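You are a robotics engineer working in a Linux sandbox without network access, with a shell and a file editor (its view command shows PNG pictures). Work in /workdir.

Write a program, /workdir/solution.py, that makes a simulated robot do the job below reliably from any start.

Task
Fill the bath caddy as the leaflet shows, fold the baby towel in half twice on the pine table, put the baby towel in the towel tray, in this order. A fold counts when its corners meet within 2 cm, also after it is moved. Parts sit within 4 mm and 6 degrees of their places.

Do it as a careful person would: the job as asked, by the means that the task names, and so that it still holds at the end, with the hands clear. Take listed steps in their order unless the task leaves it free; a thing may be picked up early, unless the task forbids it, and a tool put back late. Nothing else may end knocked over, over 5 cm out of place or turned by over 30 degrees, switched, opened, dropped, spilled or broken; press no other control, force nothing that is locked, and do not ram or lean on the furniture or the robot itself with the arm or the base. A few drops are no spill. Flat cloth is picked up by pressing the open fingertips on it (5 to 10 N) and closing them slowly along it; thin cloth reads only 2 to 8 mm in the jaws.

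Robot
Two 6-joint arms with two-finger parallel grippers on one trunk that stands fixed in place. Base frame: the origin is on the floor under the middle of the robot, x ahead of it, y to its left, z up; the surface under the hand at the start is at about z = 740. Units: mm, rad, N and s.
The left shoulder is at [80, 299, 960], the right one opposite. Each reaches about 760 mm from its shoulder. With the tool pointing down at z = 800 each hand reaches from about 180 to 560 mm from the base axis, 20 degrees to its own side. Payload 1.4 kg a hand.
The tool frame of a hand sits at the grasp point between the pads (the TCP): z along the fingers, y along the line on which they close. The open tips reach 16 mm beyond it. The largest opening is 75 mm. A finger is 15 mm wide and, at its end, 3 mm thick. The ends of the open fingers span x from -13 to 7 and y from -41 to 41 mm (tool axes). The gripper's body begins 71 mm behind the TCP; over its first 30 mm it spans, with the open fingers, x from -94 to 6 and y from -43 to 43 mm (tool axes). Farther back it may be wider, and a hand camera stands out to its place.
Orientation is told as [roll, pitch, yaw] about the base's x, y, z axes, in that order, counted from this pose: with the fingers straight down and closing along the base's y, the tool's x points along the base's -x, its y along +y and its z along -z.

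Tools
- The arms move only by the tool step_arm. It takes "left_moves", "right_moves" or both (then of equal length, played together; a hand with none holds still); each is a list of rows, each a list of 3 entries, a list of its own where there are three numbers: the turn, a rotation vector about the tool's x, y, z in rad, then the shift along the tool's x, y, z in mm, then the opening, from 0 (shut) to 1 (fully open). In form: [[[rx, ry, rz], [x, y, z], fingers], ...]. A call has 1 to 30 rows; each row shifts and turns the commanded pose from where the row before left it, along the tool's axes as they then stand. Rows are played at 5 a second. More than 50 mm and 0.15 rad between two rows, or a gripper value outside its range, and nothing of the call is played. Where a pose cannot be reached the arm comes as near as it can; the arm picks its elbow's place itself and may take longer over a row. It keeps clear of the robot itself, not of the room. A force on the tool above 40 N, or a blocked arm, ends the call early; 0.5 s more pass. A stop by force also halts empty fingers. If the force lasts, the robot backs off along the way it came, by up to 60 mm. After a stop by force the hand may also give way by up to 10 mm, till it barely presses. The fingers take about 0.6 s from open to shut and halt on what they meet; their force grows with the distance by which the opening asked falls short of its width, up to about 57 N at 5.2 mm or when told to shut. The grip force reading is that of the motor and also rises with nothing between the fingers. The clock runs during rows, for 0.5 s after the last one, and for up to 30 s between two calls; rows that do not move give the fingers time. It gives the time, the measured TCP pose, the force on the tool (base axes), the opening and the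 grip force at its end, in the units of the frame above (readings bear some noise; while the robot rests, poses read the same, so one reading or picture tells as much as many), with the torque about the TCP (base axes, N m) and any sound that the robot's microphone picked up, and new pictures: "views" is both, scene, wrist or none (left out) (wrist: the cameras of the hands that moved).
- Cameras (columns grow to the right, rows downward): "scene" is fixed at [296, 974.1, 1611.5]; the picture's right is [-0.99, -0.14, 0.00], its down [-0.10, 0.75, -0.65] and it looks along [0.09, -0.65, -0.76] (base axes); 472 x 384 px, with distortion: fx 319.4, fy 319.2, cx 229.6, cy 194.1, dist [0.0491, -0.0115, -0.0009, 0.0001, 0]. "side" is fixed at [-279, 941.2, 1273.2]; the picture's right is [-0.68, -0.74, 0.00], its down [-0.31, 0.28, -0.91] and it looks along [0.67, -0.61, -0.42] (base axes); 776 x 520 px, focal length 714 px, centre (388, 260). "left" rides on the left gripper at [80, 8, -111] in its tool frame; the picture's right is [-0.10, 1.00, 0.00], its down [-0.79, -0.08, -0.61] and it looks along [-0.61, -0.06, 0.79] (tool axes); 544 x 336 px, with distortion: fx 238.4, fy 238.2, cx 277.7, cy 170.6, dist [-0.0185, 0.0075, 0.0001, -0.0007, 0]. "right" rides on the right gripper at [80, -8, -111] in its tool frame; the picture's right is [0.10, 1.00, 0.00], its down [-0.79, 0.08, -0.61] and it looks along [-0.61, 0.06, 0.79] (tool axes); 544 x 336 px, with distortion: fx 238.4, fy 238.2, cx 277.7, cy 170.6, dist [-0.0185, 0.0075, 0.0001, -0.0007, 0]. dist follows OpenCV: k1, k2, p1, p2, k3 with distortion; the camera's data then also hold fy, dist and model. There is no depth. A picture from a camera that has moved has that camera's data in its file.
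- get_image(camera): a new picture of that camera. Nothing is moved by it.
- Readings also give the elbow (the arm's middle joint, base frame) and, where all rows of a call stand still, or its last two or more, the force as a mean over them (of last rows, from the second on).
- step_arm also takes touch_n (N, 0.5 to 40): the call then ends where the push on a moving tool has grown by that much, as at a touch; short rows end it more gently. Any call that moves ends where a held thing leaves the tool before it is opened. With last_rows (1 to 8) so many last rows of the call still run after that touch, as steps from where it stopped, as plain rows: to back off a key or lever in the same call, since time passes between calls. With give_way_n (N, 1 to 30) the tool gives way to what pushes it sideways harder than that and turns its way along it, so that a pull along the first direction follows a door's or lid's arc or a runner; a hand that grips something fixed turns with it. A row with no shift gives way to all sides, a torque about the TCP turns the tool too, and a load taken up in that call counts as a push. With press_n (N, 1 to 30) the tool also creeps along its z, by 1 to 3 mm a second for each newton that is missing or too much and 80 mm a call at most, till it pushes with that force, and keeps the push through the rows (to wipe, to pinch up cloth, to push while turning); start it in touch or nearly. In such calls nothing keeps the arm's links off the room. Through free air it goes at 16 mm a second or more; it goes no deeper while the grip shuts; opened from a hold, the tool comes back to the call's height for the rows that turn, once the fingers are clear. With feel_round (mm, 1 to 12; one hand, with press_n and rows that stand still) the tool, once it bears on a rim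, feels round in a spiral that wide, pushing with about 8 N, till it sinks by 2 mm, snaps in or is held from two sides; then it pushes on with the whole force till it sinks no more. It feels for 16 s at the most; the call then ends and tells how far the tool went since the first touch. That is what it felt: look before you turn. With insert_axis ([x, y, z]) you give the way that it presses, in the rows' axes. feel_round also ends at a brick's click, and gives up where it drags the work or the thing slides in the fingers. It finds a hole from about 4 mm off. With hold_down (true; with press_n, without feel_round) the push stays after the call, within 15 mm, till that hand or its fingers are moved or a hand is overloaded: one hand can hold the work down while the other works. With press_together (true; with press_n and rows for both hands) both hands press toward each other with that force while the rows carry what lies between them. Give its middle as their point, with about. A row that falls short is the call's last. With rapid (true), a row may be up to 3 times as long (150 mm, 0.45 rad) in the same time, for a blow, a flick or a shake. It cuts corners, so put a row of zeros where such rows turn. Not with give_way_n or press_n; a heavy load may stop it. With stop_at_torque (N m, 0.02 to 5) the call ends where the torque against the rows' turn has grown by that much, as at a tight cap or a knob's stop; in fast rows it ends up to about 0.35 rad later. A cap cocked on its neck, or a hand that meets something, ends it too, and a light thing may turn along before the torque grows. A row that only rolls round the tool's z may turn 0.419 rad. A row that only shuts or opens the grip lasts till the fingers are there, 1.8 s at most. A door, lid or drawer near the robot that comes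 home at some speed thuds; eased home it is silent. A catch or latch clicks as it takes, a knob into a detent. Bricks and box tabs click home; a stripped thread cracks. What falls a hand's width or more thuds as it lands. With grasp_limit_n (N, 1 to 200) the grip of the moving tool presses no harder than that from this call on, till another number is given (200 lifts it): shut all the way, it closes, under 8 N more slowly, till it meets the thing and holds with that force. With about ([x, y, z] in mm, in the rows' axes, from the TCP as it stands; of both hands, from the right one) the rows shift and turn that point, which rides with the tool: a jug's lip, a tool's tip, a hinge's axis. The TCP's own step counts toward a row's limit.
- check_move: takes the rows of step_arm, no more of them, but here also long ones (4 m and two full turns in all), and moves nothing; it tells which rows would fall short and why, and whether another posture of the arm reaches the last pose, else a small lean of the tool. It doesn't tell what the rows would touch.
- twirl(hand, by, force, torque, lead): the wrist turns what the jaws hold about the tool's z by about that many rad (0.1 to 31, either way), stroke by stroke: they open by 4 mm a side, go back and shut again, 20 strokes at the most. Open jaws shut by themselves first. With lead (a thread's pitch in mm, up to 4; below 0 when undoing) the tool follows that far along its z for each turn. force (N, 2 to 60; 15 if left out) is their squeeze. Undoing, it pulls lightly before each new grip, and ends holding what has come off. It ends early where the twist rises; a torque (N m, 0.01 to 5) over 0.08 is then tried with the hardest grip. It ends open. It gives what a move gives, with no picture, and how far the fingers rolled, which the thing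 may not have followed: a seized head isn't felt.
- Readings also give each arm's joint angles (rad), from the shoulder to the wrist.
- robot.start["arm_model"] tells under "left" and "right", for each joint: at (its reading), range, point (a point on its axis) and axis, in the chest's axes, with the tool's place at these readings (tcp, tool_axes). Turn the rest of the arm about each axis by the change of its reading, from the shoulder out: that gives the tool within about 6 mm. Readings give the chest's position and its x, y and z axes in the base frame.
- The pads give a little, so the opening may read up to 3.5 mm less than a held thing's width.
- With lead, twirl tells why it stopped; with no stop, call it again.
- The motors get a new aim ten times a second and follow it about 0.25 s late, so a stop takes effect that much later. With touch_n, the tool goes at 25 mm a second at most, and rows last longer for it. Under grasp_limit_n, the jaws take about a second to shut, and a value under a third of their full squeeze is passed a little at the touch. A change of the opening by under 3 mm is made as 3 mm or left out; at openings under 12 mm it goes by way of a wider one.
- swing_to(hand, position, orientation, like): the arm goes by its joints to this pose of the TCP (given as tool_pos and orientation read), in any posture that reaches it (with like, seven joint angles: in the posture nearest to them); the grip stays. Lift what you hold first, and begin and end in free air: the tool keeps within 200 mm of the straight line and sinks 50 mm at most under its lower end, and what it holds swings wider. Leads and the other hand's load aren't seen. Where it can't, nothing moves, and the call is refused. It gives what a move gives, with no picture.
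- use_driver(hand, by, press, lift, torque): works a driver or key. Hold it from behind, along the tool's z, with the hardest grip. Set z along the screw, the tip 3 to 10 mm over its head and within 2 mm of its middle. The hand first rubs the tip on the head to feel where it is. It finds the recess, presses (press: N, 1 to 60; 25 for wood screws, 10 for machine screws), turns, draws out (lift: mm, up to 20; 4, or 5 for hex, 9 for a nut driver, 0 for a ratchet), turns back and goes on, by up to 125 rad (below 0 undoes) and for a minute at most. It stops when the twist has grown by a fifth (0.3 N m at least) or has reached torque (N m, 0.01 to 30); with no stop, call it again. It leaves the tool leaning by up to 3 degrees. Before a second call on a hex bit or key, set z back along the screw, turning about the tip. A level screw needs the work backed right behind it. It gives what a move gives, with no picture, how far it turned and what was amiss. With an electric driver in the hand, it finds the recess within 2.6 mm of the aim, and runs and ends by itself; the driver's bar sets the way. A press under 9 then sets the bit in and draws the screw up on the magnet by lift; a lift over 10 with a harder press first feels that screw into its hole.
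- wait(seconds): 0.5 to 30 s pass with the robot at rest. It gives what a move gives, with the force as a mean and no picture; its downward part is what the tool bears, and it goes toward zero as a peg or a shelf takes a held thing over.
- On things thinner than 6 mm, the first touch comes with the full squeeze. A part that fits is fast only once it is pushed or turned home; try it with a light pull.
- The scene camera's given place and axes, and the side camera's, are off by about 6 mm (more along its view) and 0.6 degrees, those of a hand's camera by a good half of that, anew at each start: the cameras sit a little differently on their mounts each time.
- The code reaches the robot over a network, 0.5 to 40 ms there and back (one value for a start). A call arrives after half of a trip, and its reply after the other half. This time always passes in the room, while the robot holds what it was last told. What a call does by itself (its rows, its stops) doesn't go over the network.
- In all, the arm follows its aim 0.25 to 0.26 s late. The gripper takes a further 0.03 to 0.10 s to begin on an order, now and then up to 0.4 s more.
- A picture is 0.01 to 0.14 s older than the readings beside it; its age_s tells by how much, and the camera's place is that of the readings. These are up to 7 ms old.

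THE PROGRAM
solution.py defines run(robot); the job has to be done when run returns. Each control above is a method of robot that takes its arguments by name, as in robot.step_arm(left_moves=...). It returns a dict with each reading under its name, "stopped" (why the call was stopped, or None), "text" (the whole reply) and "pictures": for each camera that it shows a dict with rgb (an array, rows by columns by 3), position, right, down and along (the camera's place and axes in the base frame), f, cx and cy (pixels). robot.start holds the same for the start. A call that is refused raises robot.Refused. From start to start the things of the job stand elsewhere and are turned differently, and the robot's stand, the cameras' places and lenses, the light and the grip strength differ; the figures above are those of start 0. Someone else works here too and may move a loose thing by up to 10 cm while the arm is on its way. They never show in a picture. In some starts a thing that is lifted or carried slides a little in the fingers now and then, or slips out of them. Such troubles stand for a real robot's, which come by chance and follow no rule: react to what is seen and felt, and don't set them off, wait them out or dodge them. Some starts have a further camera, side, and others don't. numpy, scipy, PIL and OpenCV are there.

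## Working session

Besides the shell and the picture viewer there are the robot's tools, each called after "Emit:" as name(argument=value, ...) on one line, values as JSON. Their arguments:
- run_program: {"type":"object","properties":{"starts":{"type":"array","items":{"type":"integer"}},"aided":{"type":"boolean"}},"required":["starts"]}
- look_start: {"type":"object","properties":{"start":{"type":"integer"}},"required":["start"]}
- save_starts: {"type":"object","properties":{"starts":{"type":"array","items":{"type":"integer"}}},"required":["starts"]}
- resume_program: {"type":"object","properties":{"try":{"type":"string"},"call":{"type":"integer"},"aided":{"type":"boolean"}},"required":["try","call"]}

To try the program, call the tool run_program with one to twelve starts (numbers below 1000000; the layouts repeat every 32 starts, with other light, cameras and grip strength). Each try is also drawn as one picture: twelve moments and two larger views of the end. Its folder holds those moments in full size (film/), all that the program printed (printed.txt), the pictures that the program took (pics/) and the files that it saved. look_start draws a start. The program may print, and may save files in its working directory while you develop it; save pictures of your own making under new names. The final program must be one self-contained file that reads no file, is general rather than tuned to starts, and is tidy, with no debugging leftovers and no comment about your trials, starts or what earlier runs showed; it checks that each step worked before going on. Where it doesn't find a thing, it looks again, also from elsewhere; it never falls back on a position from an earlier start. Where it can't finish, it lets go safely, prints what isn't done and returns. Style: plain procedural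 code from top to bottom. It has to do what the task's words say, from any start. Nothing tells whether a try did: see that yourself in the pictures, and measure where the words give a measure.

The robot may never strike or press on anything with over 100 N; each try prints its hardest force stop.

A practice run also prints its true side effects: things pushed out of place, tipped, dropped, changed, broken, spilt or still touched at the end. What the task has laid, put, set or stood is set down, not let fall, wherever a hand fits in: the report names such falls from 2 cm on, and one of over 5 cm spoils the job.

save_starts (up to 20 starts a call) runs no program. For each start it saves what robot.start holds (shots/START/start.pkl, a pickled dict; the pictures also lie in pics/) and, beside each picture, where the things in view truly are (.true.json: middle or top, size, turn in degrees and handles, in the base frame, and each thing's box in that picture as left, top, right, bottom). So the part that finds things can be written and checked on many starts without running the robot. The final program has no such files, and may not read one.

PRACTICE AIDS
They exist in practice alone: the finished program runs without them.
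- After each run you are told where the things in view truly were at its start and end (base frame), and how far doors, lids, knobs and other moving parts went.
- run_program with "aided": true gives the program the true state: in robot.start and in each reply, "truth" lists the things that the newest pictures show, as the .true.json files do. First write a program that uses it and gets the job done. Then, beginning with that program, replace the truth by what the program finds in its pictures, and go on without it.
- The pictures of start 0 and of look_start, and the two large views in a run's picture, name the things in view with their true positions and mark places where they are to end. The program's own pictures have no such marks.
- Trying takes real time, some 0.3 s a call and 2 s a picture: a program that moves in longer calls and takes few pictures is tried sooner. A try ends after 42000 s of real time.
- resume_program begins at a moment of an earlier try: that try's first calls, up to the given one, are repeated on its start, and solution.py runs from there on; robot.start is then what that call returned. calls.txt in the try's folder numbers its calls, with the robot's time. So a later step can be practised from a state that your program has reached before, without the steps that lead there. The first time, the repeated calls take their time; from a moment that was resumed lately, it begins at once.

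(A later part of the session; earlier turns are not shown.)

```bash
cd /workdir && cat src/p1_arm.py; cat dev/build.sh dev/tail_all.py dev/tail_t.py dev/tail_wedge.py
```

```text
# ---------------------------------------------------------------- kinematics

DOWNWARD = np.diag([-1.0, 1.0, -1.0])
WRIST_TO_TCP = np.array([44.0, 0.0, 166.3])
FOREARM = np.hypot(60.0, 245.0)
JOINT_LOW = np.array([-1.9, -1.535, 0.035, -1.535, -1.535, -2.059])
JOINT_HIGH = np.array([1.9, 2.059, 3.054, 1.535, 1.535, 2.059])


def rot_x(a):
    c, s = np.cos(a), np.sin(a)
    return np.array([[1, 0, 0], [0, c, -s], [0, s, c]])


def rot_y(a):
    c, s = np.cos(a), np.sin(a)
    return np.array([[c, 0, s], [0, 1, 0], [-s, 0, c]])


def rot_z(a):
    c, s = np.cos(a), np.sin(a)
    return np.array([[c, -s, 0], [s, c, 0], [0, 0, 1]])


def rot(vector):
    return cv2.Rodrigues(np.array(vector, float))[0]


def rot_vector(R):
    return Rotation.from_matrix(R).as_rotvec()


def unit(vector):
    return vector / np.linalg.norm(vector)


def wrap(a, period=2 * np.pi):
    return (a + period / 2) % period - period / 2


def yaw_of(R):
    return np.arctan2(R[1, 0], R[0, 0])


def compose(a, b):
    return a[0] + a[1] @ b[0], a[1] @ b[1]


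def invert(pose):
    return -pose[1].T @ pose[0], pose[1].T


def placed(points, pose):
    return points @ pose[1].T + pose[0]


def tool_axes(yaw, lean=0.0):
    """Fingers closing level, across the direction yaw, with their tips leaning toward it."""
    return rot_z(yaw) @ rot_y(-lean) @ DOWNWARD


def shoulder(arm):
    return np.array([60.0, 300.0 * arm.side, 960.0]) + arm.shift


def as_drawn(arm):
    """The arm without its calibration, as its readings have it."""
    return Record(side=arm.side, shift=np.zeros(3), tilt=np.eye(3))


def heading(arm, point):
    return np.arctan2(point[1] - 300.0 * arm.side, point[0] - 60.0)


def chain(arm, q):
    """The tool's pose, and a point on and the direction of each joint's axis."""
    base = arm.tilt @ rot_z(q[0])
    upper = base @ rot_y(q[1])
    fore = upper @ rot_y(q[2])
    hand = fore @ rot_y(q[3])
    R = hand @ rot_x(q[4]) @ rot_z(q[5])
    points = shoulder(arm) + np.cumsum(
        [np.zeros(3), base[:, 0] * 20, upper[:, 2] * 264, fore @ [-60, 0, 245], hand[:, 2] * 74, np.zeros(3)], 0)
    axes = np.array([base[:, 2], base[:, 1], base[:, 1], base[:, 1], hand[:, 0], R[:, 2]])
    return points[5] + R @ WRIST_TO_TCP, R, points, axes


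def forward(arm, q):
    return chain(arm, q)[:2]


def inverse(arm, p, R):
    """Joint angles for a tool pose, or None beyond the arm's length."""
    w = (p - R @ WRIST_TO_TCP - shoulder(arm)) @ arm.tilt
    turn = np.arctan2(w[1], w[0])
    M = rot_z(-turn) @ arm.tilt.T @ R
    pitch = np.arctan2(M[0, 2], M[2, 2]) % (2 * np.pi)
    N = rot_y(-pitch) @ M
    u, v = np.hypot(w[0], w[1]) - 20 - 74 * np.sin(pitch), w[2] - 74 * np.cos(pitch)
    c = (u * u + v * v - 264 ** 2 - FOREARM ** 2) / (2 * 264 * FOREARM)
    if abs(c) > 1:
        return None
    bend = np.arccos(c)
    q1 = np.arctan2(u, v) - np.arctan2(FOREARM * np.sin(bend), 264 + FOREARM * np.cos(bend))
    q2 = bend + np.arctan2(60, 245)
    return np.array([turn, q1, q2, pitch - q1 - q2, np.arctan2(-N[1, 2], N[2, 2]), np.arctan2(-N[0, 1], N[0, 0])])


def motors_for(arm, p, R):
    """Motor angles that bring the calibrated tool to a pose, or None."""
    q = inverse(arm, np.asarray(p, float), R)
    return None if q is None else q - arm.offsets


def slack(q):
    """How far a posture is from the ends of the joints and from the stretched elbow."""
    if q is None:
        return -1.0
    return min((q - JOINT_LOW).min(), (JOINT_HIGH - q).min(), (q[2] - 0.42) / 2)


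def elbow_bend(arm, q):
    """The elbow's angle, less what a forward shift of the shoulder takes of it. Under about 1, the tool strays from its readings."""
    return 0.24 + np.arccos(min(np.cos(q[2] - 0.24) + max(arm.shift[0], 0) / 129, 1))


def reaches(arm, p, R, margin=0.04):
    return slack(motors_for(arm, p, R)) > margin


# -------------------------------------------------------------------- motion
# A joint sticks until its command leads it by a certain angle. That lead is added
# to the commands, and trimmed from the readings wherever the arm stops in free air.

GEAR_PLAY = np.array([0.35, 0.06, 0.025, 0.06, 0.1, 0.12])
PLAY_ENDS = np.array([0.008, 0.04, 0.03, 0.03, 0.03, 0.03])
RUN_IN = np.array([[0.006, 0.008, 0.012, 0.012, 0.008, 0.01], [0.006, 0.026, 0.012, 0.012, 0.008, 0.01]])
STIFFNESS = np.array([80, 80, 80, 10, 10, 10]) * 1000.0
ROW_UNITS = np.repeat([np.radians(0.01), 0.1], 3)


def read_pose(reply, hand):
    R = Rotation.from_euler("xyz", reply[hand + "_orientation"]).as_matrix() @ DOWNWARD
    return np.array(reply[hand + "_tool_pos"], float), R


def take_readings(arm, reply):
    q = inverse(as_drawn(arm), *read_pose(reply, arm.hand))
    arm.q = arm.q if q is None else q
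    arm.width = reply[arm.hand + "_gripper_width"]


def new_arm(robot, hand):
    arm = Record(robot=robot, hand=hand, side=1 if hand == "left" else -1, grip=1.0, q=None,
                 offsets=np.zeros(6), shift=np.zeros(3), tilt=np.eye(3), trim=np.zeros((2, 6)), remainder=np.zeros(6))
    take_readings(arm, robot.start)
    arm.command = arm.q.copy()
    p, R = read_pose(robot.start, hand)
    view = view_of(robot.start["pictures"][hand])
    arm.mount = arm.given_mount = (R.T @ (view.p - p), R.T @ view.R)
    return arm


def gear_angles(arm):
    """The motor angles less the play that the motors' pull takes up."""
    return arm.q - GEAR_PLAY * np.clip(arm.command - arm.q, -PLAY_ENDS, PLAY_ENDS)


def tool_pose(arm):
    return forward(arm, gear_angles(arm) + arm.offsets)


def leads(arm, q):
    """The leads at which the joints begin to turn backward (row 0) and forward (row 1)."""
    reach = np.linalg.norm((chain(arm, q)[2][4] - shoulder(arm))[:2])
    band = np.array([6.5, 6 + 0.048 * reach, 16.5, 18, 16, 13]) * 1e-3
    middle = np.array([0, -4, 0, -1, 0, 0]) * 1e-3
    return np.array([middle - band, middle + band]) + arm.trim


def row_between(arm, a, b, grip):
    """The row from one joint command to another; what its rounding loses is carried over."""
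    (pa, Ra), (pb, Rb) = forward(arm, a), forward(arm, b)
    wanted = np.r_[rot_vector(Ra.T @ Rb), Ra.T @ (pb - pa)] + arm.remainder
    row = np.round(wanted / ROW_UNITS) * ROW_UNITS
    arm.remainder = wanted - row
    return [row[:3].tolist(), row[3:].tolist(), float(grip)]


def row_size(arm, a, b):
    """The way between two joint commands, as a share of the longest row."""
    (pa, Ra), (pb, Rb) = forward(arm, a), forward(arm, b)
    return max(np.linalg.norm(pb - pa) / 45, np.linalg.norm(rot_vector(Ra.T @ Rb)) / 0.135)


def regain_command(arm, reply):
    """Where the arm stopped or fell short, the command is unknown: set it to the pose that the arm has."""
    arm.command, arm.remainder = arm.q.copy(), np.zeros(6)
    try:
        take_readings(arm, arm.robot.swing_to(hand=arm.hand, position=reply[arm.hand + "_tool_pos"], like=reply[arm.hand + "_joint angles"],
                                              orientation=reply[arm.hand + "_orientation"]))
    except arm.robot.Refused:
        pass


def play(tracks, **options):
    """Send joint commands. A track is (arm, commands, openings); all are equally long."""
    arms = [track[0] for track in tracks]
    rows, sent = [], [[arm.command for arm in arms]]
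    for k in range(len(tracks[0][1])):
        starts, goals = sent[-1], [np.clip(track[1][k], JOINT_LOW + 0.002, JOINT_HIGH - 0.002) for track in tracks]
        parts = 1
        while any(row_size(arm, a + (b - a) * n / parts, a + (b - a) * (n + 1) / parts) > 1
                  for arm, a, b in zip(arms, starts, goals) for n in range(parts)):
            parts += 1
        for n in range(parts):
            sent.append([a + (b - a) * (n + 1) / parts for a, b in zip(starts, goals)])
            rows.append([row_between(arm, a, b, track[2][k]) for arm, a, b, track in zip(arms, sent[-2], sent[-1], tracks)])
    for first in range(0, len(rows), 30):
        last = min(first + 30, len(rows))
        moves = {arm.hand + "_moves": [row[i] for row in rows[first:last]] for i, arm in enumerate(arms)}
        try:
            reply = arms[0].robot.step_arm(**moves, **options)
        except arms[0].robot.Refused as refusal:
            raise Trouble("a move was refused: %s" % refusal)
        for i, arm in enumerate(arms):
            take_readings(arm, reply)
            arm.command, arm.grip = sent[last][i], rows[last - 1][i][2]
        if reply["stopped"]:
            for arm in arms:
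                regain_command(arm, reply)
            raise Trouble(str(reply["stopped"]))
    return reply


def with_leads(arm, postures):
    """Commands that make the joints follow a list of postures, and each joint's last run in one direction."""
    lead, at, run, commands = arm.command - arm.q, arm.q.copy(), np.zeros(6), []
    for q in postures:
        step = np.where(np.abs(q - at) > 0.0012, q - at, 0)
        backward, onward = leads(arm, q)
        lead = np.where(step > 0, onward, np.where(step < 0, backward, lead))
        run = np.where(run * step < 0, step, run + step)
        at = at + step
        commands.append(at + lead)
    return commands, run


def follow(*tracks, rest=1, learn=0.15, settle=0, **options):
    """Run (arm, postures) tracks together and come to rest; learn is 0 where the tool may touch something.
    Settling rows hardly move, and even out the scatter of the last step."""
    plans = [(arm, *with_leads(arm, postures)) for arm, postures in tracks]
    ends = [0.0005 * (k % 2) for k in range(1, settle + 1)] + [0] * rest
    reply = play([(arm, commands + [commands[-1] + end * np.sign(run) for end in ends], [arm.grip] * (len(commands) + len(ends)))
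                  for arm, commands, run in plans], **options)
    for (arm, postures), (_, _, run) in zip(tracks, plans):
        for j in np.flatnonzero(np.abs(run) > 0.003):
            arm.trim[int(run[j] > 0), j] += learn * np.clip(postures[-1][j] - arm.q[j], -0.02, 0.02)
        arm.trim = arm.trim.clip(-0.03, 0.03)
        if learn and np.abs(postures[-1] - arm.q).max() > 0.05:
            regain_command(arm, reply)
            arm.trim[:] = 0
    return reply


def line(arm, start, end, step, about=np.zeros(3), count=None):
    """Postures on the straight way between two tool poses; about is the tool's point that goes straight."""
    (pa, Ra), (pb, Rb) = start, end
    a, b = pa + Ra @ about, np.asarray(pb, float) + Rb @ about
    turn = rot_vector(Ra.T @ Rb)
    count = count or int(max(np.linalg.norm(b - a) / step, np.linalg.norm(turn) / (step * 0.004))) + 1
    postures = []
    for k in range(1, count + 1):
        R = Ra @ rot(turn * k / count)
        postures.append(motors_for(arm, a + (b - a) * k / count - R @ about, R))
    if min(slack(q) for q in postures) < -0.03:
        raise Trouble("a pose is out of reach")
    return postures


def run_in(arm, p, R, back, rows=4):
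    """Postures that come to a pose from p + back so that every joint ends turning one known way."""
    goal, start = motors_for(arm, p, R), motors_for(arm, p + back, R)
    if goal is None or start is None:
        raise Trouble("a pose is out of reach")
    way = np.where(goal - start < -0.002, -1, 1)
    span = way * np.maximum(np.abs(goal - start), np.where(way > 0, RUN_IN[1], RUN_IN[0]))
    return [goal - span * k / rows for k in (rows, *range(rows, -1, -1))]


def move(arm, p, R, back=None, within=2.0, tries=4, step=30.0, about=np.zeros(3)):
    """Go straight to a pose. With back, arrive from that offset, again and again till the tool's
    point about is within so many mm. Gives the error left."""
    p = np.asarray(p, float)
    if back is None:
        follow((arm, line(arm, tool_pose(arm), (p, R), step, about)))
    for attempt in range(0 if back is None else tries):
        way = line(arm, tool_pose(arm), (p + back, R), step, about)[:-1]
        follow((arm, way + run_in(arm, p, R, back)), learn=0.6 / (1 + 0.4 * attempt), settle=4)
        error = miss(arm, p, R, about)
        if np.linalg.norm(error - 0.6 * back * (error @ back) / (back @ back)) < within:
            break
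        if attempt and np.linalg.norm(error) > 9:
            raise Trouble("the hand did not get to its goal")
    return miss(arm, p, R, about)


def miss(arm, p, R, about=np.zeros(3)):
    """The way from where the tool's point about is to where a pose puts it."""
    at, axes = tool_pose(arm)
    return p - at + (R - axes) @ about


def sink(arm, p, R, about, depth):
    """From a pose that was reached from above, go on down step by step till the tool bears on something.
    Gives the way from that pose to where the tool's point about met it, or to the end."""
    before = motors_for(arm, p, R)
    lead, ways = arm.command - before, [-miss(arm, p, R, about)]
    drops = np.unique(np.minimum(np.cumsum([0, 3, 3, 3, 3] + [4] * 20), depth))
    for k in range(1, len(drops)):
        q = line(arm, (p, R), (p - drops[k] * UP, R), 0, count=1)[0]
        play([(arm, [q + lead + end * np.sign(q - before) for end in (0, 0.0005, 0, 0)], [arm.grip] * 4)])
        ways.append(-miss(arm, p, R, about))
        if k > 2 and ways[k - 2][2] - ways[k][2] < 0.45 * (drops[k] - drops[k - 2]):
            return np.r_[ways[k - 1][:2], ways[k][2]]
        before = q
    return ways[-1]


def push_with(arm, force):
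    """Let a tool that bears on something push with a further force."""
    p, _, points, axes = chain(arm, arm.q + arm.offsets)
    more = np.cross(axes, p - points) @ force / STIFFNESS
    play([(arm, [arm.command + more * k / 3 for k in (1, 2, 3, 3)], [arm.grip] * 4)])


def joint_line(start, goal, step=0.09):
    count = int(np.abs(goal - start).max() / step) + 1
    return [start + (goal - start) * (k + 1) / count for k in range(count)]


def swing(arm, goal):
    """Go by the joints to a posture."""
    follow((arm, joint_line(arm.q, goal)), rest=3, learn=0.15)


def set_fingers(arm, opening, rows=1, **options):
    """Go to an opening in mm, evenly over so many rows."""
    grips = np.linspace(min(arm.grip, max(arm.width, opening) / 75), opening / 75, rows + 1)[1:].clip(0, 1)
    return play([(arm, [arm.command] * (rows + 1), [*grips, grips[-1]])], **options)
#!/bin/bash
# build.sh [tail files...] : concatenates src parts and dev tails into solution.py
cd /workdir; cat src/p*.py "$@" > solution.py; python3 -c "import ast;ast.parse(open('/workdir/solution.py').read())"; cat src/p*.py > dev/lib.py

def _begin(world): G.robot.arms=world.arms;G.robot.extra=world
spy('calibrate_arms',None,_begin)
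def _filled(*a):
    G.truth=G.robot.get_image(camera='scene').get('truth',[])
    for t in G.robot.extra.things: P('END',t.name,t.placed,in_caddy_true(t))
spy('fill_caddy',_filled)
_run=run
def run(robot):
    robot=G.robot=Counted(robot);robot.cap=1500
    try: _run(robot)
    except Exception: P(traceback.format_exc()[-600:])
    except Cap: P('Error: CAP')
    robot.cap=1e9;P('OVER',robot.n)

def run(robot):
    robot=Counted(robot);G.robot=robot;L,Rt,cad=setup(robot);robot.arms=[L,Rt];robot.cap=450
    world=robot.extra=true_world(robot,cad);world.arms=[L,Rt];world.folds=0;world.lifts=0
    try: fold_and_put_away(world)
    except Exception: P(traceback.format_exc()[-400:])
    except Cap: P('Error: CAP')

def run(robot):
    robot,L,Rt=auto(robot,[('079_start%d'%s,73) for s in (1,4,5)]);world=robot.extra;S=[]
    def tell(tag,pose):
        r=robot.last;tau=jac(L).T@np.r_[np.array(r['left_force'])/1000,r['left_ft_torque']];S.append((L.q-L.command,tau))
        P(tag,L.width,-miss(L,*pose,PINCH),rot_vector(tool_pose(L)[1]@pose[1].T)*100,r['left_force'])
    try:
        towel=see_towel(world)
        edge,half=towel_edge(world,towel,3)
        ys=np.arange(12-half,half-12,4)
        crowd=[(world.caddy,CADDY_SOLIDS),*world.stands.values()]
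        gaps,pose=min(((np.array([room_for(edge,gather([body]),[0],y) for y in ys]),body[0]) for body in crowd),key=lambda item:item[0].min())
        y=np.average(ys,weights=np.exp(-gaps/2.5))
        wall=turned_back(compose(edge,(np.array([-np.interp(y,ys,gaps),y,0]),np.eye(3))));n=wall[1][:,0]
        W=Record(**{**vars(WEDGE),'start':(-5,0,0,.3)})
        hold=plan_hold(world,[L],W,[(wall,W.start)]);poses=reachable_poses(world,hold,wall,hold.start)
        stand_back(world,[L]);hover_over([L],world,[(p-30*n,R) for p,R in poses],14)
        p,R=press_on([L],poses,3,-12*n)[0];tell('on',poses[0])
        K=np.array([80,80,80,10,10,10.]);base=L.command.copy()
        for N in (8,16,22):
            ff=jac(L)[:3].T@(-N*UP)/1000/K
            play([(L,[base+ff]*3,[L.grip]*3)]);tell(N,poses[0])
        way=R[:,1]*np.sign(R[2,1]);lead=L.command-motors_for(L,p,R)
        for o in (22,30,38,46,54):
            play([(L,[motors_for(L,p+way*(o-14)/2,R)+lead]*3,[o/75]*3)]);tell(o,(poses[0][0]+way*(o-14)/2,R));P(robot.last['left_finger_force']);_bodies('open')
        look(L)
        back_out(L,90);_bodies('end')
        view_table(L,world,(wall[0]-[80,30,0])[:2])
    except Exception: P(traceback.format_exc()[-600:])
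    d,t=np.array(S).transpose(1,0,2);P('K',(d*t).sum(0)/(d*d).sum(0))
```

```bash
cd /workdir && cat src/p5_plan.py; ls; ls runs 2>/dev/null | tail -5
```

```text
# ------------------------------------------------------------------ planning

LEANS = np.arange(-1.3, 1.31, 0.1)
APPROACH = 70.0
GRIP_GAP, RELEASE_GAP = 7.0, 2.0
PALM = np.array([[x, y, -70, 17] for x in (-79, -56, -32, -9) for y in (-28, 0, 28)] + [[-44, 0, z, 33] for z in (-100, -130, -166)]
                + [[x, 8, -125, 16] for x in (5, 30, 55)] + [[88, 8, -118, 23]], float)


def finger_spheres(opening):
    """Spheres (x, y, z, radius) that fill the two fingers."""
    spheres = []
    for z in (14.5, 10, 5, 0, -6, -13, -21, -30, -40, -52):
        radius = np.interp(z, [-47, -27, -7, 3, 16], [23, 15, 9, 6, 3]) / 2
        back = np.interp(z, [-48, -42, -33, -7, 16], [-93, -63, -45, -23, -5])
        spheres += [[x, side * (opening / 2 + radius), z, radius] for side in (1, -1)
                    for x in np.linspace(back + radius, 7 - radius, int((7 - back) / max(2 * radius, 7)) + 2)]
    return np.array(spheres)


def hand_spheres(opening):
    return np.vstack([finger_spheres(opening), PALM])


def arm_spheres(arm, q, spheres):
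    """The tool's spheres and those of the wrist and forearm, in the room."""
    p, R, points, axes = chain(arm, q + arm.offsets)
    links = [[*points[4] - 63 * axes[4], 42], [*points[3], 48], [*0.7 * points[3] + 0.3 * points[2], 45]]
    return np.vstack([np.c_[spheres[:, :3] @ R.T + p, spheres[:, 3]], links])


def bodies(world, but=()):
    """The pose and solids of all that is known to stand about."""
    found = [((np.zeros(3), np.eye(3)), ROBOT_SOLIDS), (world.caddy, CADDY_SOLIDS), *world.stands.values()]
    if world.leaflet is not None:
        found.append(((world.leaflet[0], world.leaflet[1] @ rot_y(np.arctan(LEAFLET_SLOPE))), [LEAFLET_SOLID]))
    return found + [(thing.pose, thing.solids) for thing in world.things
                    if thing.pose is not None and all(thing is not other for other in but)]


def obstacles(world, but=()):
    return gather(bodies(world, but))


def in_caddy(world, point):
    return np.abs(placed(point, invert(world.caddy))[:2] / [133, 71]).max() < 1


def grip_gap(world, thing):
    """How far from each side of a thing the open jaws come down."""
    return 4.0 if in_caddy(world, thing.pose[0]) and not thing.socket else GRIP_GAP


def lowest(spheres):
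    return (spheres[:, 2] - spheres[:, 3]).min()


def grasps_of(thing):
    """Every way to hold a thing, with the tool's pose in the thing's frame; those that leave its foot out of sight
    are disliked, and so are those like one that has failed."""
    own = gather([((np.zeros(3), np.eye(3)), thing.solids)])
    grasps = []
    for number, (point, bite, width, ways, dislike) in enumerate(thing.grips):
        for way in ways:
            for step, lean in enumerate(LEANS):
                R = tool_axes(2 * np.pi * way / YAWS, lean)
                p = point - R[:, 2] * (16 - bite)
                if clearance(np.c_[PALM[:, :3] @ R.T + p, PALM[:, 3]], own) > 1:
                    across, _, along = (placed(thing.points, invert((p, R))) - [80, 8, -111]).T
                    unseen = np.clip(((across / along).max() + 0.12) / 0.03, 0, 3) ** 2
                    tried = sum(number == key[0] and abs(wrap(way - key[1], YAWS)) < 3 and abs(step - key[2]) < 3 for key in thing.spurned)
                    grasps.append(Record(key=(number, way, step), tool=(p, R), point=np.array(point, float), width=width,
                                         dislike=dislike + unseen + 4 * tried))
    return grasps


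def grasp_cost(arm, solids, pose, grasp, spheres, lift):
    """How awkward it is to come to a thing at this pose with open jaws, and to lift it; inf if it can't be done."""
    p, R = compose(pose, grasp.tool)
    if R[2, 2] > -0.2 or abs(R[2, 1]) > 0.3 + 0.15 * (pose[1][2, 2] > 0.8):
        return np.inf
    postures = []
    for offset in (0 * UP, lift * UP, -APPROACH * R[:, 2], lift / 2 * UP, -APPROACH / 2 * R[:, 2]):
        postures.append(motors_for(arm, p + offset, R))
        if slack(postures[-1]) < 0.035:
            return np.inf
    spheres = np.vstack([arm_spheres(arm, q, spheres) for q in postures])
    free, room, bend = clearance(spheres, solids), min(map(slack, postures)), min(elbow_bend(arm, q) for q in postures)
    if free < 0 or lowest(spheres) < TABLE + 0.5:
        return np.inf
    return ((max(10 - free, 0) / 3) ** 2 + (max(0.15 - room, 0) / 0.07) ** 2 + (max(1.15 - bend, 0) / 0.25) ** 2
            + 3 * (1 + R[2, 2]) * (3 if R[2, 0] > 0 else 1) + (postures[0][5] / 2) ** 2)


def grasp_costs(arm, solids, pose, grasps, gap, lift):
    hands = {width: hand_spheres(min(width + 2 * gap, 75)) for width in {grasp.width for grasp in grasps}}
    return np.array([grasp_cost(arm, solids, pose, grasp, hands[grasp.width], lift) for grasp in grasps])


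def ways_to_put(arm, solids, thing, grasps, pose, lift):
    """For each grasp, the cost of setting the thing at a pose or at the best one that is alike, and that pose."""
    costs = dict(zip((grasp.key for grasp in grasps), grasp_costs(arm, solids, pose, grasps, RELEASE_GAP, lift)))
    best = [min((costs.get((number, (way + turn) % YAWS, step), np.inf), turn) for turn in range(0, YAWS, YAWS // thing.alike))
            for number, way, step in (grasp.key for grasp in grasps)]
    return np.array([cost for cost, _ in best]), [(pose[0], pose[1] @ rot_z(2 * np.pi * turn / YAWS)) for _, turn in best]


def place_of(caddy, thing):
    return compose(caddy, (thing.place, np.eye(3)))


def cheapest(picks, puts, grasps, final):
    costs, poses = puts
    k = (picks + costs).argmin()
    return Record(cost=picks[k] + costs[k], grasp=grasps[k], goal=poses[k], final=final)


def free_spot(world, solids, avoid=()):
    """An empty spot of the table within easy reach, away from the points to avoid.
    The table is known to reach as far as things have stood on it."""
    def worth(spot):
        gap = clearance(np.array([[*spot + 20 * UP, 0]]), solids)
        return (min([gap, 90, *(np.linalg.norm(spot - point) - 130 for point in avoid)]) - 4 * max(50 - gap, 0)
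                - 0.1 * np.linalg.norm(spot[:2] - [350, 350]))
    near, left = min([340, *(p[0] + 25 for p in world.stood)]), max([745, *(p[1] - 25 for p in world.stood)])
    return max((spot for spot in grid(np.array([400, 565, TABLE]), 150, 240, 15) if spot[0] >= near and spot[1] <= left), key=worth)


def halts(world, thing, solids):
    """Poses at which a thing may be gripped anew: turned where it stands or at its place, or at a free spot."""
    (p, R), place, spot = thing.pose, place_of(world.caddy, thing), free_spot(world, solids)
    turns = [rot_z(turn) for turn in np.radians([-120, -90, -60, -30, 30, 60, 90, 120])]
    middle = np.r_[placed(thing.points.mean(0), thing.pose)[:2], TABLE]
    lying = [compose((spot, rot_z(yaw)), (p - middle, R)) for yaw in np.radians(range(0, 360, 30)) if not is_upright(thing.pose)]
    if thing.foot:
        return lying + [(place[0], turn @ place[1]) for turn in turns if thing.alike == 1]
    return (lying + [(p, turn @ rot_z(yaw_of(R))) for turn in turns if is_upright(thing.pose) and thing.alike < YAWS]
            + [(spot, rot_z(yaw)) for yaw in np.arange(0, 2 * np.pi / thing.alike - 0.01, np.pi / 6)])


def plan_transfer(arm, world, thing, gone=()):
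    """The grasp for a thing and the pose to bring it to: its place or, where no grasp does for both, a halt on the way."""
    solids, grasps = obstacles(world, [thing, *gone]), grasps_of(thing)
    dislikes = np.array([grasp.dislike for grasp in grasps])
    picks = grasp_costs(arm, solids, thing.pose, grasps, grip_gap(world, thing), 45) + dislikes
    steep = (np.abs(LEANS[[grasp.key[2] for grasp in grasps]]) - 0.4).clip(0) * 15 * len(thing.spurned) * thing.socket
    puts = []
    for off, dislike in [((np.zeros(3), np.eye(3)), 0), *thing.releases]:
        costs, poses = ways_to_put(arm, solids, thing, grasps, compose(place_of(world.caddy, thing), off), 56 - placed(thing.points, off)[:, 2].min())
        puts.append((costs + dislike + steep, poses))
    plans = [cheapest(picks, put, grasps, True) for put in puts]
    last = np.min([costs for costs, _ in puts], 0) + dislikes
    if min(plan.cost for plan in plans) > 10 + picks.min() + last.min():
        for halt in halts(world, thing, solids):
            if halt[0] is thing.pose[0] or not is_upright(halt):
                put = grasp_costs(arm, solids, halt, grasps, GRIP_GAP, 5 if is_upright(halt) else 56), [halt] * len(grasps)
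            else:
                put = ways_to_put(arm, solids, thing, grasps, halt, 56)
            plans.append(cheapest(picks, put, grasps, thing.foot > 0 and is_upright(halt)))
            if np.isfinite(plans[-1].cost):
                plans[-1].cost += 8 + (grasp_costs(arm, solids, halt, grasps, GRIP_GAP, 45) + last).min()
    return min(plans, key=lambda plan: plan.cost)


def plan_aside(arm, world, thing, avoid):
    solids, grasps = obstacles(world, [thing]), grasps_of(thing)
    picks = grasp_costs(arm, solids, thing.pose, grasps, GRIP_GAP, 45) + [grasp.dislike for grasp in grasps]
    spot = free_spot(world, solids, avoid)
    return min((cheapest(picks, ways_to_put(arm, solids, thing, grasps, (spot, rot_z(yaw)), 30), grasps, False)
                for yaw in np.arange(0, 2 * np.pi / thing.alike - 0.01, np.pi / 4)), key=lambda plan: plan.cost)


def next_move(arm, world, thing):
    """The thing to move and its plan: this one, or first another that stands in the hand's way."""
    plan = plan_transfer(arm, world, thing)
    ends = [thing.pose[0], place_of(world.caddy, thing)[0]]
    ends += [end - 120 * rot_z(heading(arm, end))[:, 0] for end in ends]
    loose = [other for other in world.things if other is not thing and other.pose is not None and not other.placed and not other.foot]
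    loose.sort(key=lambda other: min(np.linalg.norm(other.pose[0] - end) for end in ends))
    for count in range(1, len(loose) + 1 if plan.cost > 20 else 0):
        if plan_transfer(arm, world, thing, loose[:count]).cost < min(plan.cost - 12, 30):
            aside = plan_aside(arm, world, loose[count - 1], ends)
            if np.isfinite(aside.cost):
                return loose[count - 1], aside
    if not np.isfinite(plan.cost):
        raise Trouble("no way to grip the " + thing.name + " was found")
    return thing, plan


def leanings(arm, p, R):
    """A tool's axes, leaning more and more outward or inward."""
    return (rot(-lean * rot_z(heading(arm, p))[:, 1]) @ R for lean in sorted(0.04 * np.arange(-18, 23), key=abs))


def lifted(arm, pose, height):
    """A pose above another, leaning as far as the arm needs for that."""
    p = np.asarray(pose[0], float) + height * UP
    return p, next((R for R in leanings(arm, p, pose[1]) if reaches(arm, p, R, 0.03)), pose[1])


def raised(arm, q, spheres, height):
    """A posture above the given one in which the spheres are over a height, leaning as far as that takes."""
    p, R = forward(arm, q + arm.offsets)
    for leaned in leanings(arm, p, R):
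        rise = max(height - p[2] - ((spheres[:, :3] @ leaned[2]) - spheres[:, 3]).min(), 0)
        above = motors_for(arm, p + rise * UP, leaned)
        if slack(above) > 0.02:
            return above
    return q


def route(arm, solids, spheres, goal, least):
    """Postures to a goal on the lowest way over a least height that keeps the spheres clear."""
    def gap(q):
        body = arm_spheres(arm, q, spheres)
        return min(clearance(body, solids), lowest(body) - TABLE)

    wanted, ways = min(22, gap(arm.q) - 2, gap(goal) - 2), []
    for height in np.arange(least, TABLE + 231, 20):
        stops = [arm.q, raised(arm, arm.q, spheres, height), raised(arm, goal, spheres, height), goal]
        legs = [joint_line(a, b, 0.06) for a, b in zip(stops, stops[1:])]
        ways.append((min(min(map(gap, legs[0] + legs[2])) - wanted, min(map(gap, legs[1])) - 22), legs))
        if ways[-1][0] >= 0:
            break
    return max(ways, key=lambda way: way[0])[1]
dev
pics
runs
shots
solution.py
src
src_049
src_050
src_051
src_053
src_057
src_070
src_075
src_077
src_078
start0
tmp
088_start5
089_start5
090_start5
091_start1
091_start5
```

```bash
cd /workdir && cat dev/spyt.py; cat tmp/ts.py; d=$(ls -d */078_start7 2>/dev/null || ls -d 078_start7); echo $d; ls $d; 
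```

```text
# ---- dev logging for the towel
import functools,traceback
G.last=None;G.keep=True
def tw(T): return next((t for t in T if t['name']=='baby towel'),None)
def snap(tag,cam=None):
    T=G.robot.get_image(camera=cam or ('side' if 'side' in G.robot.start['pictures'] or G.side else 'scene'))['truth'];t=tw(T) or tw(G.robot.get_image(camera='scene')['truth'])
    G.T={x['name']:x for x in T}
    if t is None: P('SNAP',tag,'unseen');return
    c=np.array(t['own_corners'],float);G.c=c;G.t=t
    P('SNAP',tag,mark(G.robot),c.ravel().astype(int),t['top_z'],t.get('lies_open'));return c
G.side=False
def _edge(r,views,edge,half,*a):
    t=tw(G.truth)
    if r is None or t is None: P(' EDGE',G.robot.n,None if r is None else (r[0][0],r[1]));return
    (p,R),h=r;c=placed(np.array(t['own_corners'],float),invert((p,R)))
    P(' EDGE',G.robot.n,p[:2],'yaw %.1f half %.1f'%(np.degrees(wrap(yaw_of(R),np.pi/2)),h),'moved',placed(p,invert(edge))[:2],'true',[(k,int(round(x[0])),int(round(x[1]))) for k,x in enumerate(c) if abs(x[0])<50])
spy('see_edge',_edge)
spy('see_towel',lambda r,*a:P(' BOX',G.robot.n,r.frame[0][:2],'%.1f'%np.degrees(yaw_of(r.frame[1])),r.size,r.folds))
def _tray(r,*a):
    t=next((t for t in G.truth if t['name']=='towel tray'),None)
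    if t and 'top' not in t: P(t);t['top']=t['centre']
    if t and not hasattr(G,'tray0'): G.tray0=np.array(t['top'],float)
    P('TRAY',G.robot.n,r[0][:2],'yaw %.1f'%np.degrees(yaw_of(r[1])),t and (r[0][:2]-t['top'][:2],round(np.degrees(wrap(yaw_of(r[1])-np.radians(t['yaw']+90),np.pi)),1)))
spy('tray_in',lambda r,*a:_tray(r) if r else P('TRAY none',G.robot.n))
def _press(r,arms,poses,d): G.press=[(a.hand[0],-miss(a,*p,PINCH),p[1][:2,2]*100) for a,p in zip(arms,poses)]
spy('press_on',lambda r,arms,poses,d,inside=0:(_press(r,arms,poses,d),np.any(inside) and P('TUCK',np.linalg.norm(inside))))
def _take(r,world,hold,*a): P(' GRIP',G.robot.n,[a.width for a in hold.arms],np.round(hold.asides,2).tolist(),hold.arms[0].hand[0],'s%.2f'%hold.start[3],'d%s'%sys._getframe(2).f_locals.get('draw','') if len(hold.arms)==1 else '','c%.1f'%hold.cost,G.press);snap('grip')
spy('take_edge',_take)
spy('release',None,lambda arms,o:P(' pre',mark(G.robot)))
def _glide(r,arms,paths,**k): G.last=[(a.hand[0],a.width,-miss(a,*path[-1],PINCH),path[-1][1][:2,2]*100) for a,path in zip(arms,paths)]
spy('glide',_glide)
def _carry(r,*a,**k): P(' CARRY',G.robot.n,G.last);snap('carry')
G.quiet=False
spy('carry',lambda r,*a,**k:None if G.quiet else _carry(r))
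spy('free_place',lambda r,w,n:P(' lane',r[0][:2],placed(r[0],invert(n))[:2]))
def rel(tag):
    c=snap(tag);e=c[0]-c[3] if tag=='flat' else None
    P('REL',tag,((c[:3]-c[3])[:,:2]).ravel().astype(int) if tag!='fold1' else np.r_[(c[0]-c[3])[:2],(c[1]-c[2])[:2]].astype(int),'z',(c[:,2]-740).astype(int),'max %.0f'%(max(np.linalg.norm((a-b)[:2]) for a in c for b in c) if tag!='fold1' else max(np.linalg.norm((c[0]-c[3])[:2]),np.linalg.norm((c[1]-c[2])[:2]))))
def true_world(robot,cad):
    T=robot.get_image(camera='scene')['truth'];things=leaflet_parts();N={'soap':'baby soap','duck':'little duck','thermometer':'bath thermometer','hairbrush':'baby hairbrush'}
    divs=[t for t in T if t['name']=='caddy divider'];D={t['name']:t for t in T}
    for th in things:
        t=(divs.pop() if divs else None) if 'divider' in th.name else D.get(N.get(th.name,th.name))
        if t:
            R=rot_z(np.radians(t['yaw']));th.pose=(np.array([*t['centre'][:2],t['foot_top_z'][0]],float)-(R[:,0]*3 if 'brush' in th.name else 0),R)
    return Record(caddy=cad,things=things,leaflet=None,stands={t.name:(t.pose,[t.stand]) for t in things if t.stand and t.pose},doubted=False,tray=None,stood=[])
def auto(robot,table):
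    p=np.r_[robot.start['left_tool_pos'],robot.start['right_tool_pos']];best=None
    for run,n in table:
        r,L,Rt=resume(robot,run,n);d=np.linalg.norm(np.r_[forward(as_drawn(L),L.q)[0],forward(as_drawn(Rt),Rt.q)[0]]-p)
        if best is None or d<best[0]: best=(d,r,L,Rt,run,n)
    P('resumed',round(best[0],1),best[4:]);G.robot=best[1];G.side=True
    try: G.robot.get_image(camera='side')
    except Exception: G.side=False
    G.robot.extra.arms=list(best[2:4]);G.keep=True
    return best[1:4]
def in_tray(tag):
    T=G.robot.get_image(camera='scene')['truth'];trs=[x for x in T if x['name']=='towel tray'] or [G.T.get('towel tray')];tr=trs[0];t=G.t
    if tr is None: return P('notray')
    at=np.array(tr.get('top') or tr['centre'],float);yaw=tr['yaw']+90
    F=(at,rot_z(wrap(np.radians(yaw),np.pi)));b=placed(np.array(t['corners'],float),invert(F));c=placed(G.c,invert(F))
    P('TRAYFIT',tag,'box',b[:,:2].min(0).astype(int),b[:,:2].max(0).astype(int),'centre',placed(np.array(t['centre']),invert(F)).astype(int),'rel',(c[:3]-c[3])[:,:2].astype(int).ravel(),'tray moved',(at-G.tray0)[:2],'' if 'top' in tr else trs)
def _stage(k):
    def before(world,towel): P('STAGE',k,mark(G.robot));G.n0=G.robot.n
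    def after(r,world,towel):
        rel(['fold1','fold2','tray'][k])
        if k==2: in_tray('end');P('INTRAY',mark(G.robot))
    spy(['fold_away','fold_aside','put_in_tray'][k],after,before)
for k in range(3): _stage(k)
spy('see_in_tray',lambda r,*a:P('ENDS',G.robot.n,np.round([r or 0],1)))
spy('stroke_top',lambda r,*a:(P(' stroke',G.stroke),rel('jog'),in_tray('jog')))
spy('let_towel_go',lambda r,w:snap('after'),lambda w:(P('TROUBLE',G.robot.n,sys.exc_info()[1]),snap('trouble')))
spy('fold_and_put_away',None,lambda w:(setattr(G,'thing',None),snap('flat')))
spy('release',None,lambda *a:setattr(G,'stroke',G.last))
spy('corner_offset',lambda r,view,edge,side,s:tw(G.truth) and P(' CORNER',G.robot.n,r[:2],min((((np.array(c)-placed(np.array([0,side*130,0]),edge)-r)[:2]) for c in tw(G.truth)['own_corners']),key=np.linalg.norm)))
def variant(table):
    f='/workdir/tmp/variant.txt';k=int(open(f).read());open(f,'w').write(str(k+1));P('VARIANT',table[k%len(table)]);return table[k%len(table)]

def _bodies(tag):
    snap(tag);T={x['name']:x for x in G.robot.get_image(camera='scene')['truth']}
    P(' BODIES',[(k,np.round(v.get('centre') or v.get('top'),0)[:2].tolist(),v.get('yaw')) for k,v in T.items() if k=='bath caddy' or 'block' in k or 'brush' in k])
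spy('lift_off',lambda r,*a:_bodies('lifted'),lambda w,b,g,s,way:(P('LIFT',G.robot.n,s,'gap %.1f'%sys._getframe(2).f_locals['gaps'].min()),_bodies('lift')))
def _fol(r,*a,**k):
    f=sys._getframe(2)
    if f.f_code.co_name=='lift_off' and 'height' in f.f_locals: P('  up',f.f_locals['height'],tool_pose(a[0][0])[0]-f.f_locals['p'],r['left_force'],r['right_force'],f.f_locals['R'][:,2])
spy('follow',_fol)
def _gap(r,world,towel,body,grip):
    e,h=towel_edge(world,towel,3);P('HEMGAP',G.robot.n,'%.1f'%min(room_for(e,gather([body]),[0],y) for y in np.arange(10-h,h-10,3)))
spy('free_hem',_gap)
# ts.py RUN: per start, corners in the towel's own frame at each stage
import sys,re,glob,numpy as np
np.set_printoptions(precision=0,suppress=True,linewidth=200)
def f(v): return '(%3d %3d)'%tuple(np.round(v[:2]))
for run in sys.argv[1].split(','):
  for d in sorted(glob.glob('/workdir/runs/%s*'%run),key=lambda d:int(d.split('start')[-1])):
    out=[];stage=None;yaw=0;grip='';rows=[]
    L=open(d+'/log.txt').read().split('\n')
    for i,l in enumerate(L):
        if l.startswith('STAGE'): stage=int(l.split()[1]);n=l.split()[2]
        if l.startswith(' GRIP'): grip=re.sub(r"\[\('.*",'',l[5:]).strip()
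        if l.startswith(('TROUBLE','REGAIN','MESS','Error','Trace','VARIANT','TUCK','lib.','Trouble')): rows.append('    '+l[:110])
        if l.startswith('SNAP') and '[' in l and l.split()[1] in('grip','fold1','fold2','tray','jog'):
            tag=l.split()[1];c=np.array(l[l.index('[')+1:l.index(']')].split(),float).reshape(4,3)
            if tag=='fold1' or (tag=='grip' and stage==0):
                e=c[3]-c[2];yaw=np.arctan2(e[1],e[0])-np.pi/2
            a=yaw
            if tag in('tray','jog'):
                m=next((x for x in L[:i][::-1] if x.startswith('TRAY ')),'');t=re.search(r'yaw (\S+)',m);a=np.radians(float(t.group(1))) if t else yaw
            R=np.array([[np.cos(a),-np.sin(a),0],[np.sin(a),np.cos(a),0],[0,0,1]]);r=(c-c[3])@R
            if stage==0:
                if tag=='fold1' and abs(r[0,0])<100: rows.append('  F1 @%s %s L%s R%s z%s'%(n,grip,f(r[0]),f(r[1]-r[2]),c[:2,2]-740))
            elif tag=='grip' and stage==2: pass
            elif tag=='grip' and stage==1: g1='g L%s R%s'%(f(r[0]),f(r[1]-r[2]))
            else:
                mx=max(np.linalg.norm((p-q)[:2]) for p in c for q in c)
                rows.append('  %-5s @%s L2%s L3%s L4%s z%s max %2.0f %s'%(tag,n,f(r[0]),f(r[1]),f(r[2]),c[:3,2]-740,mx,(grip+' '+g1) if tag=='fold2' else grip if tag=='tray' else ''))
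        if l.startswith('TRAYFIT'): rows[-1]+=' box'+re.sub(r'\s+',' ',re.sub(r'centre.*moved','',l[15:]))[:50]
        if l.startswith('ENDS'): rows[-1]+=' '+l[l.index('['):l.index(']')+1]
    print(d.split('/')[-1]);print('\n'.join(rows))
runs/078_start7
calls.txt
film.png
land.txt
log.txt
printed.txt
solution.py
state110.pkl
state153.pkl
state195.pkl
state237.pkl
state305.pkl
state354.pkl
state397.pkl
state439.pkl
state484.pkl
state52.pkl
state523.pkl
state583.pkl
state644.pkl
state665.pkl
state679.pkl
state681.pkl
state683.pkl
state689.pkl
state695.pkl
state699.pkl
state715.pkl
state725.pkl
state727.pkl
state731.pkl
state735.pkl
state739.pkl
state755.pkl
state769.pkl
state771.pkl
state773.pkl
state777.pkl
state781.pkl
state782.pkl
state791.pkl
state795.pkl
v10.pkl
v110.pkl
v113.pkl
v116.pkl
v120.pkl
v125.pkl
v128.pkl
v13.pkl
v131.pkl
v134.pkl
v138.pkl
v153.pkl
v156.pkl
v159.pkl
v16.pkl
v165.pkl
v169.pkl
v173.pkl
v177.pkl
v19.pkl
v195.pkl
v198.pkl
v201.pkl
v204.pkl
v208.pkl
v211.pkl
v214.pkl
v217.pkl
v22.pkl
v237.pkl
v241.pkl
v244.pkl
v247.pkl
v25.pkl
v253.pkl
v256.pkl
v260.pkl
v263.pkl
v28.pkl
v283.pkl
v305.pkl
v309.pkl
v312.pkl
v317.pkl
v32.pkl
v323.pkl
v326.pkl
v330.pkl
v336.pkl
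v35.pkl
v354.pkl
v357.pkl
v360.pkl
v364.pkl
v369.pkl
v372.pkl
v375.pkl
v378.pkl
v38.pkl
v382.pkl
v397.pkl
v4.pkl
v400.pkl
v403.pkl
v406.pkl
v41.pkl
v412.pkl
v415.pkl
v418.pkl
v421.pkl
v424.pkl
v439.pkl
v44.pkl
v442.pkl
v445.pkl
v449.pkl
v454.pkl
v457.pkl
v460.pkl
v463.pkl
v469.pkl
v47.pkl
v484.pkl
v488.pkl
v491.pkl
v496.pkl
v499.pkl
v50.pkl
v502.pkl
v505.pkl
v508.pkl
v523.pkl
v526.pkl
v529.pkl
v532.pkl
v536.pkl
v539.pkl
v542.pkl
v545.pkl
v549.pkl
v56.pkl
v566.pkl
v570.pkl
v574.pkl
v579.pkl
v583.pkl
v587.pkl
v590.pkl
v593.pkl
v597.pkl
v60.pkl
v600.pkl
v603.pkl
v606.pkl
v626.pkl
v630.pkl
v634.pkl
v638.pkl
v64.pkl
v642.pkl
v648.pkl
v653.pkl
v657.pkl
v661.pkl
v665.pkl
v673.pkl
v675.pkl
v68.pkl
v685.pkl
v687.pkl
v691.pkl
v693.pkl
v7.pkl
v703.pkl
v707.pkl
v711.pkl
v715.pkl
v72.pkl
v721.pkl
v729.pkl
v733.pkl
v743.pkl
v747.pkl
v75.pkl
v751.pkl
v755.pkl
v759.pkl
v765.pkl
v775.pkl
v78.pkl
v786.pkl
v800.pkl
v82.pkl
v85.pkl
v89.pkl
v95.pkl
```

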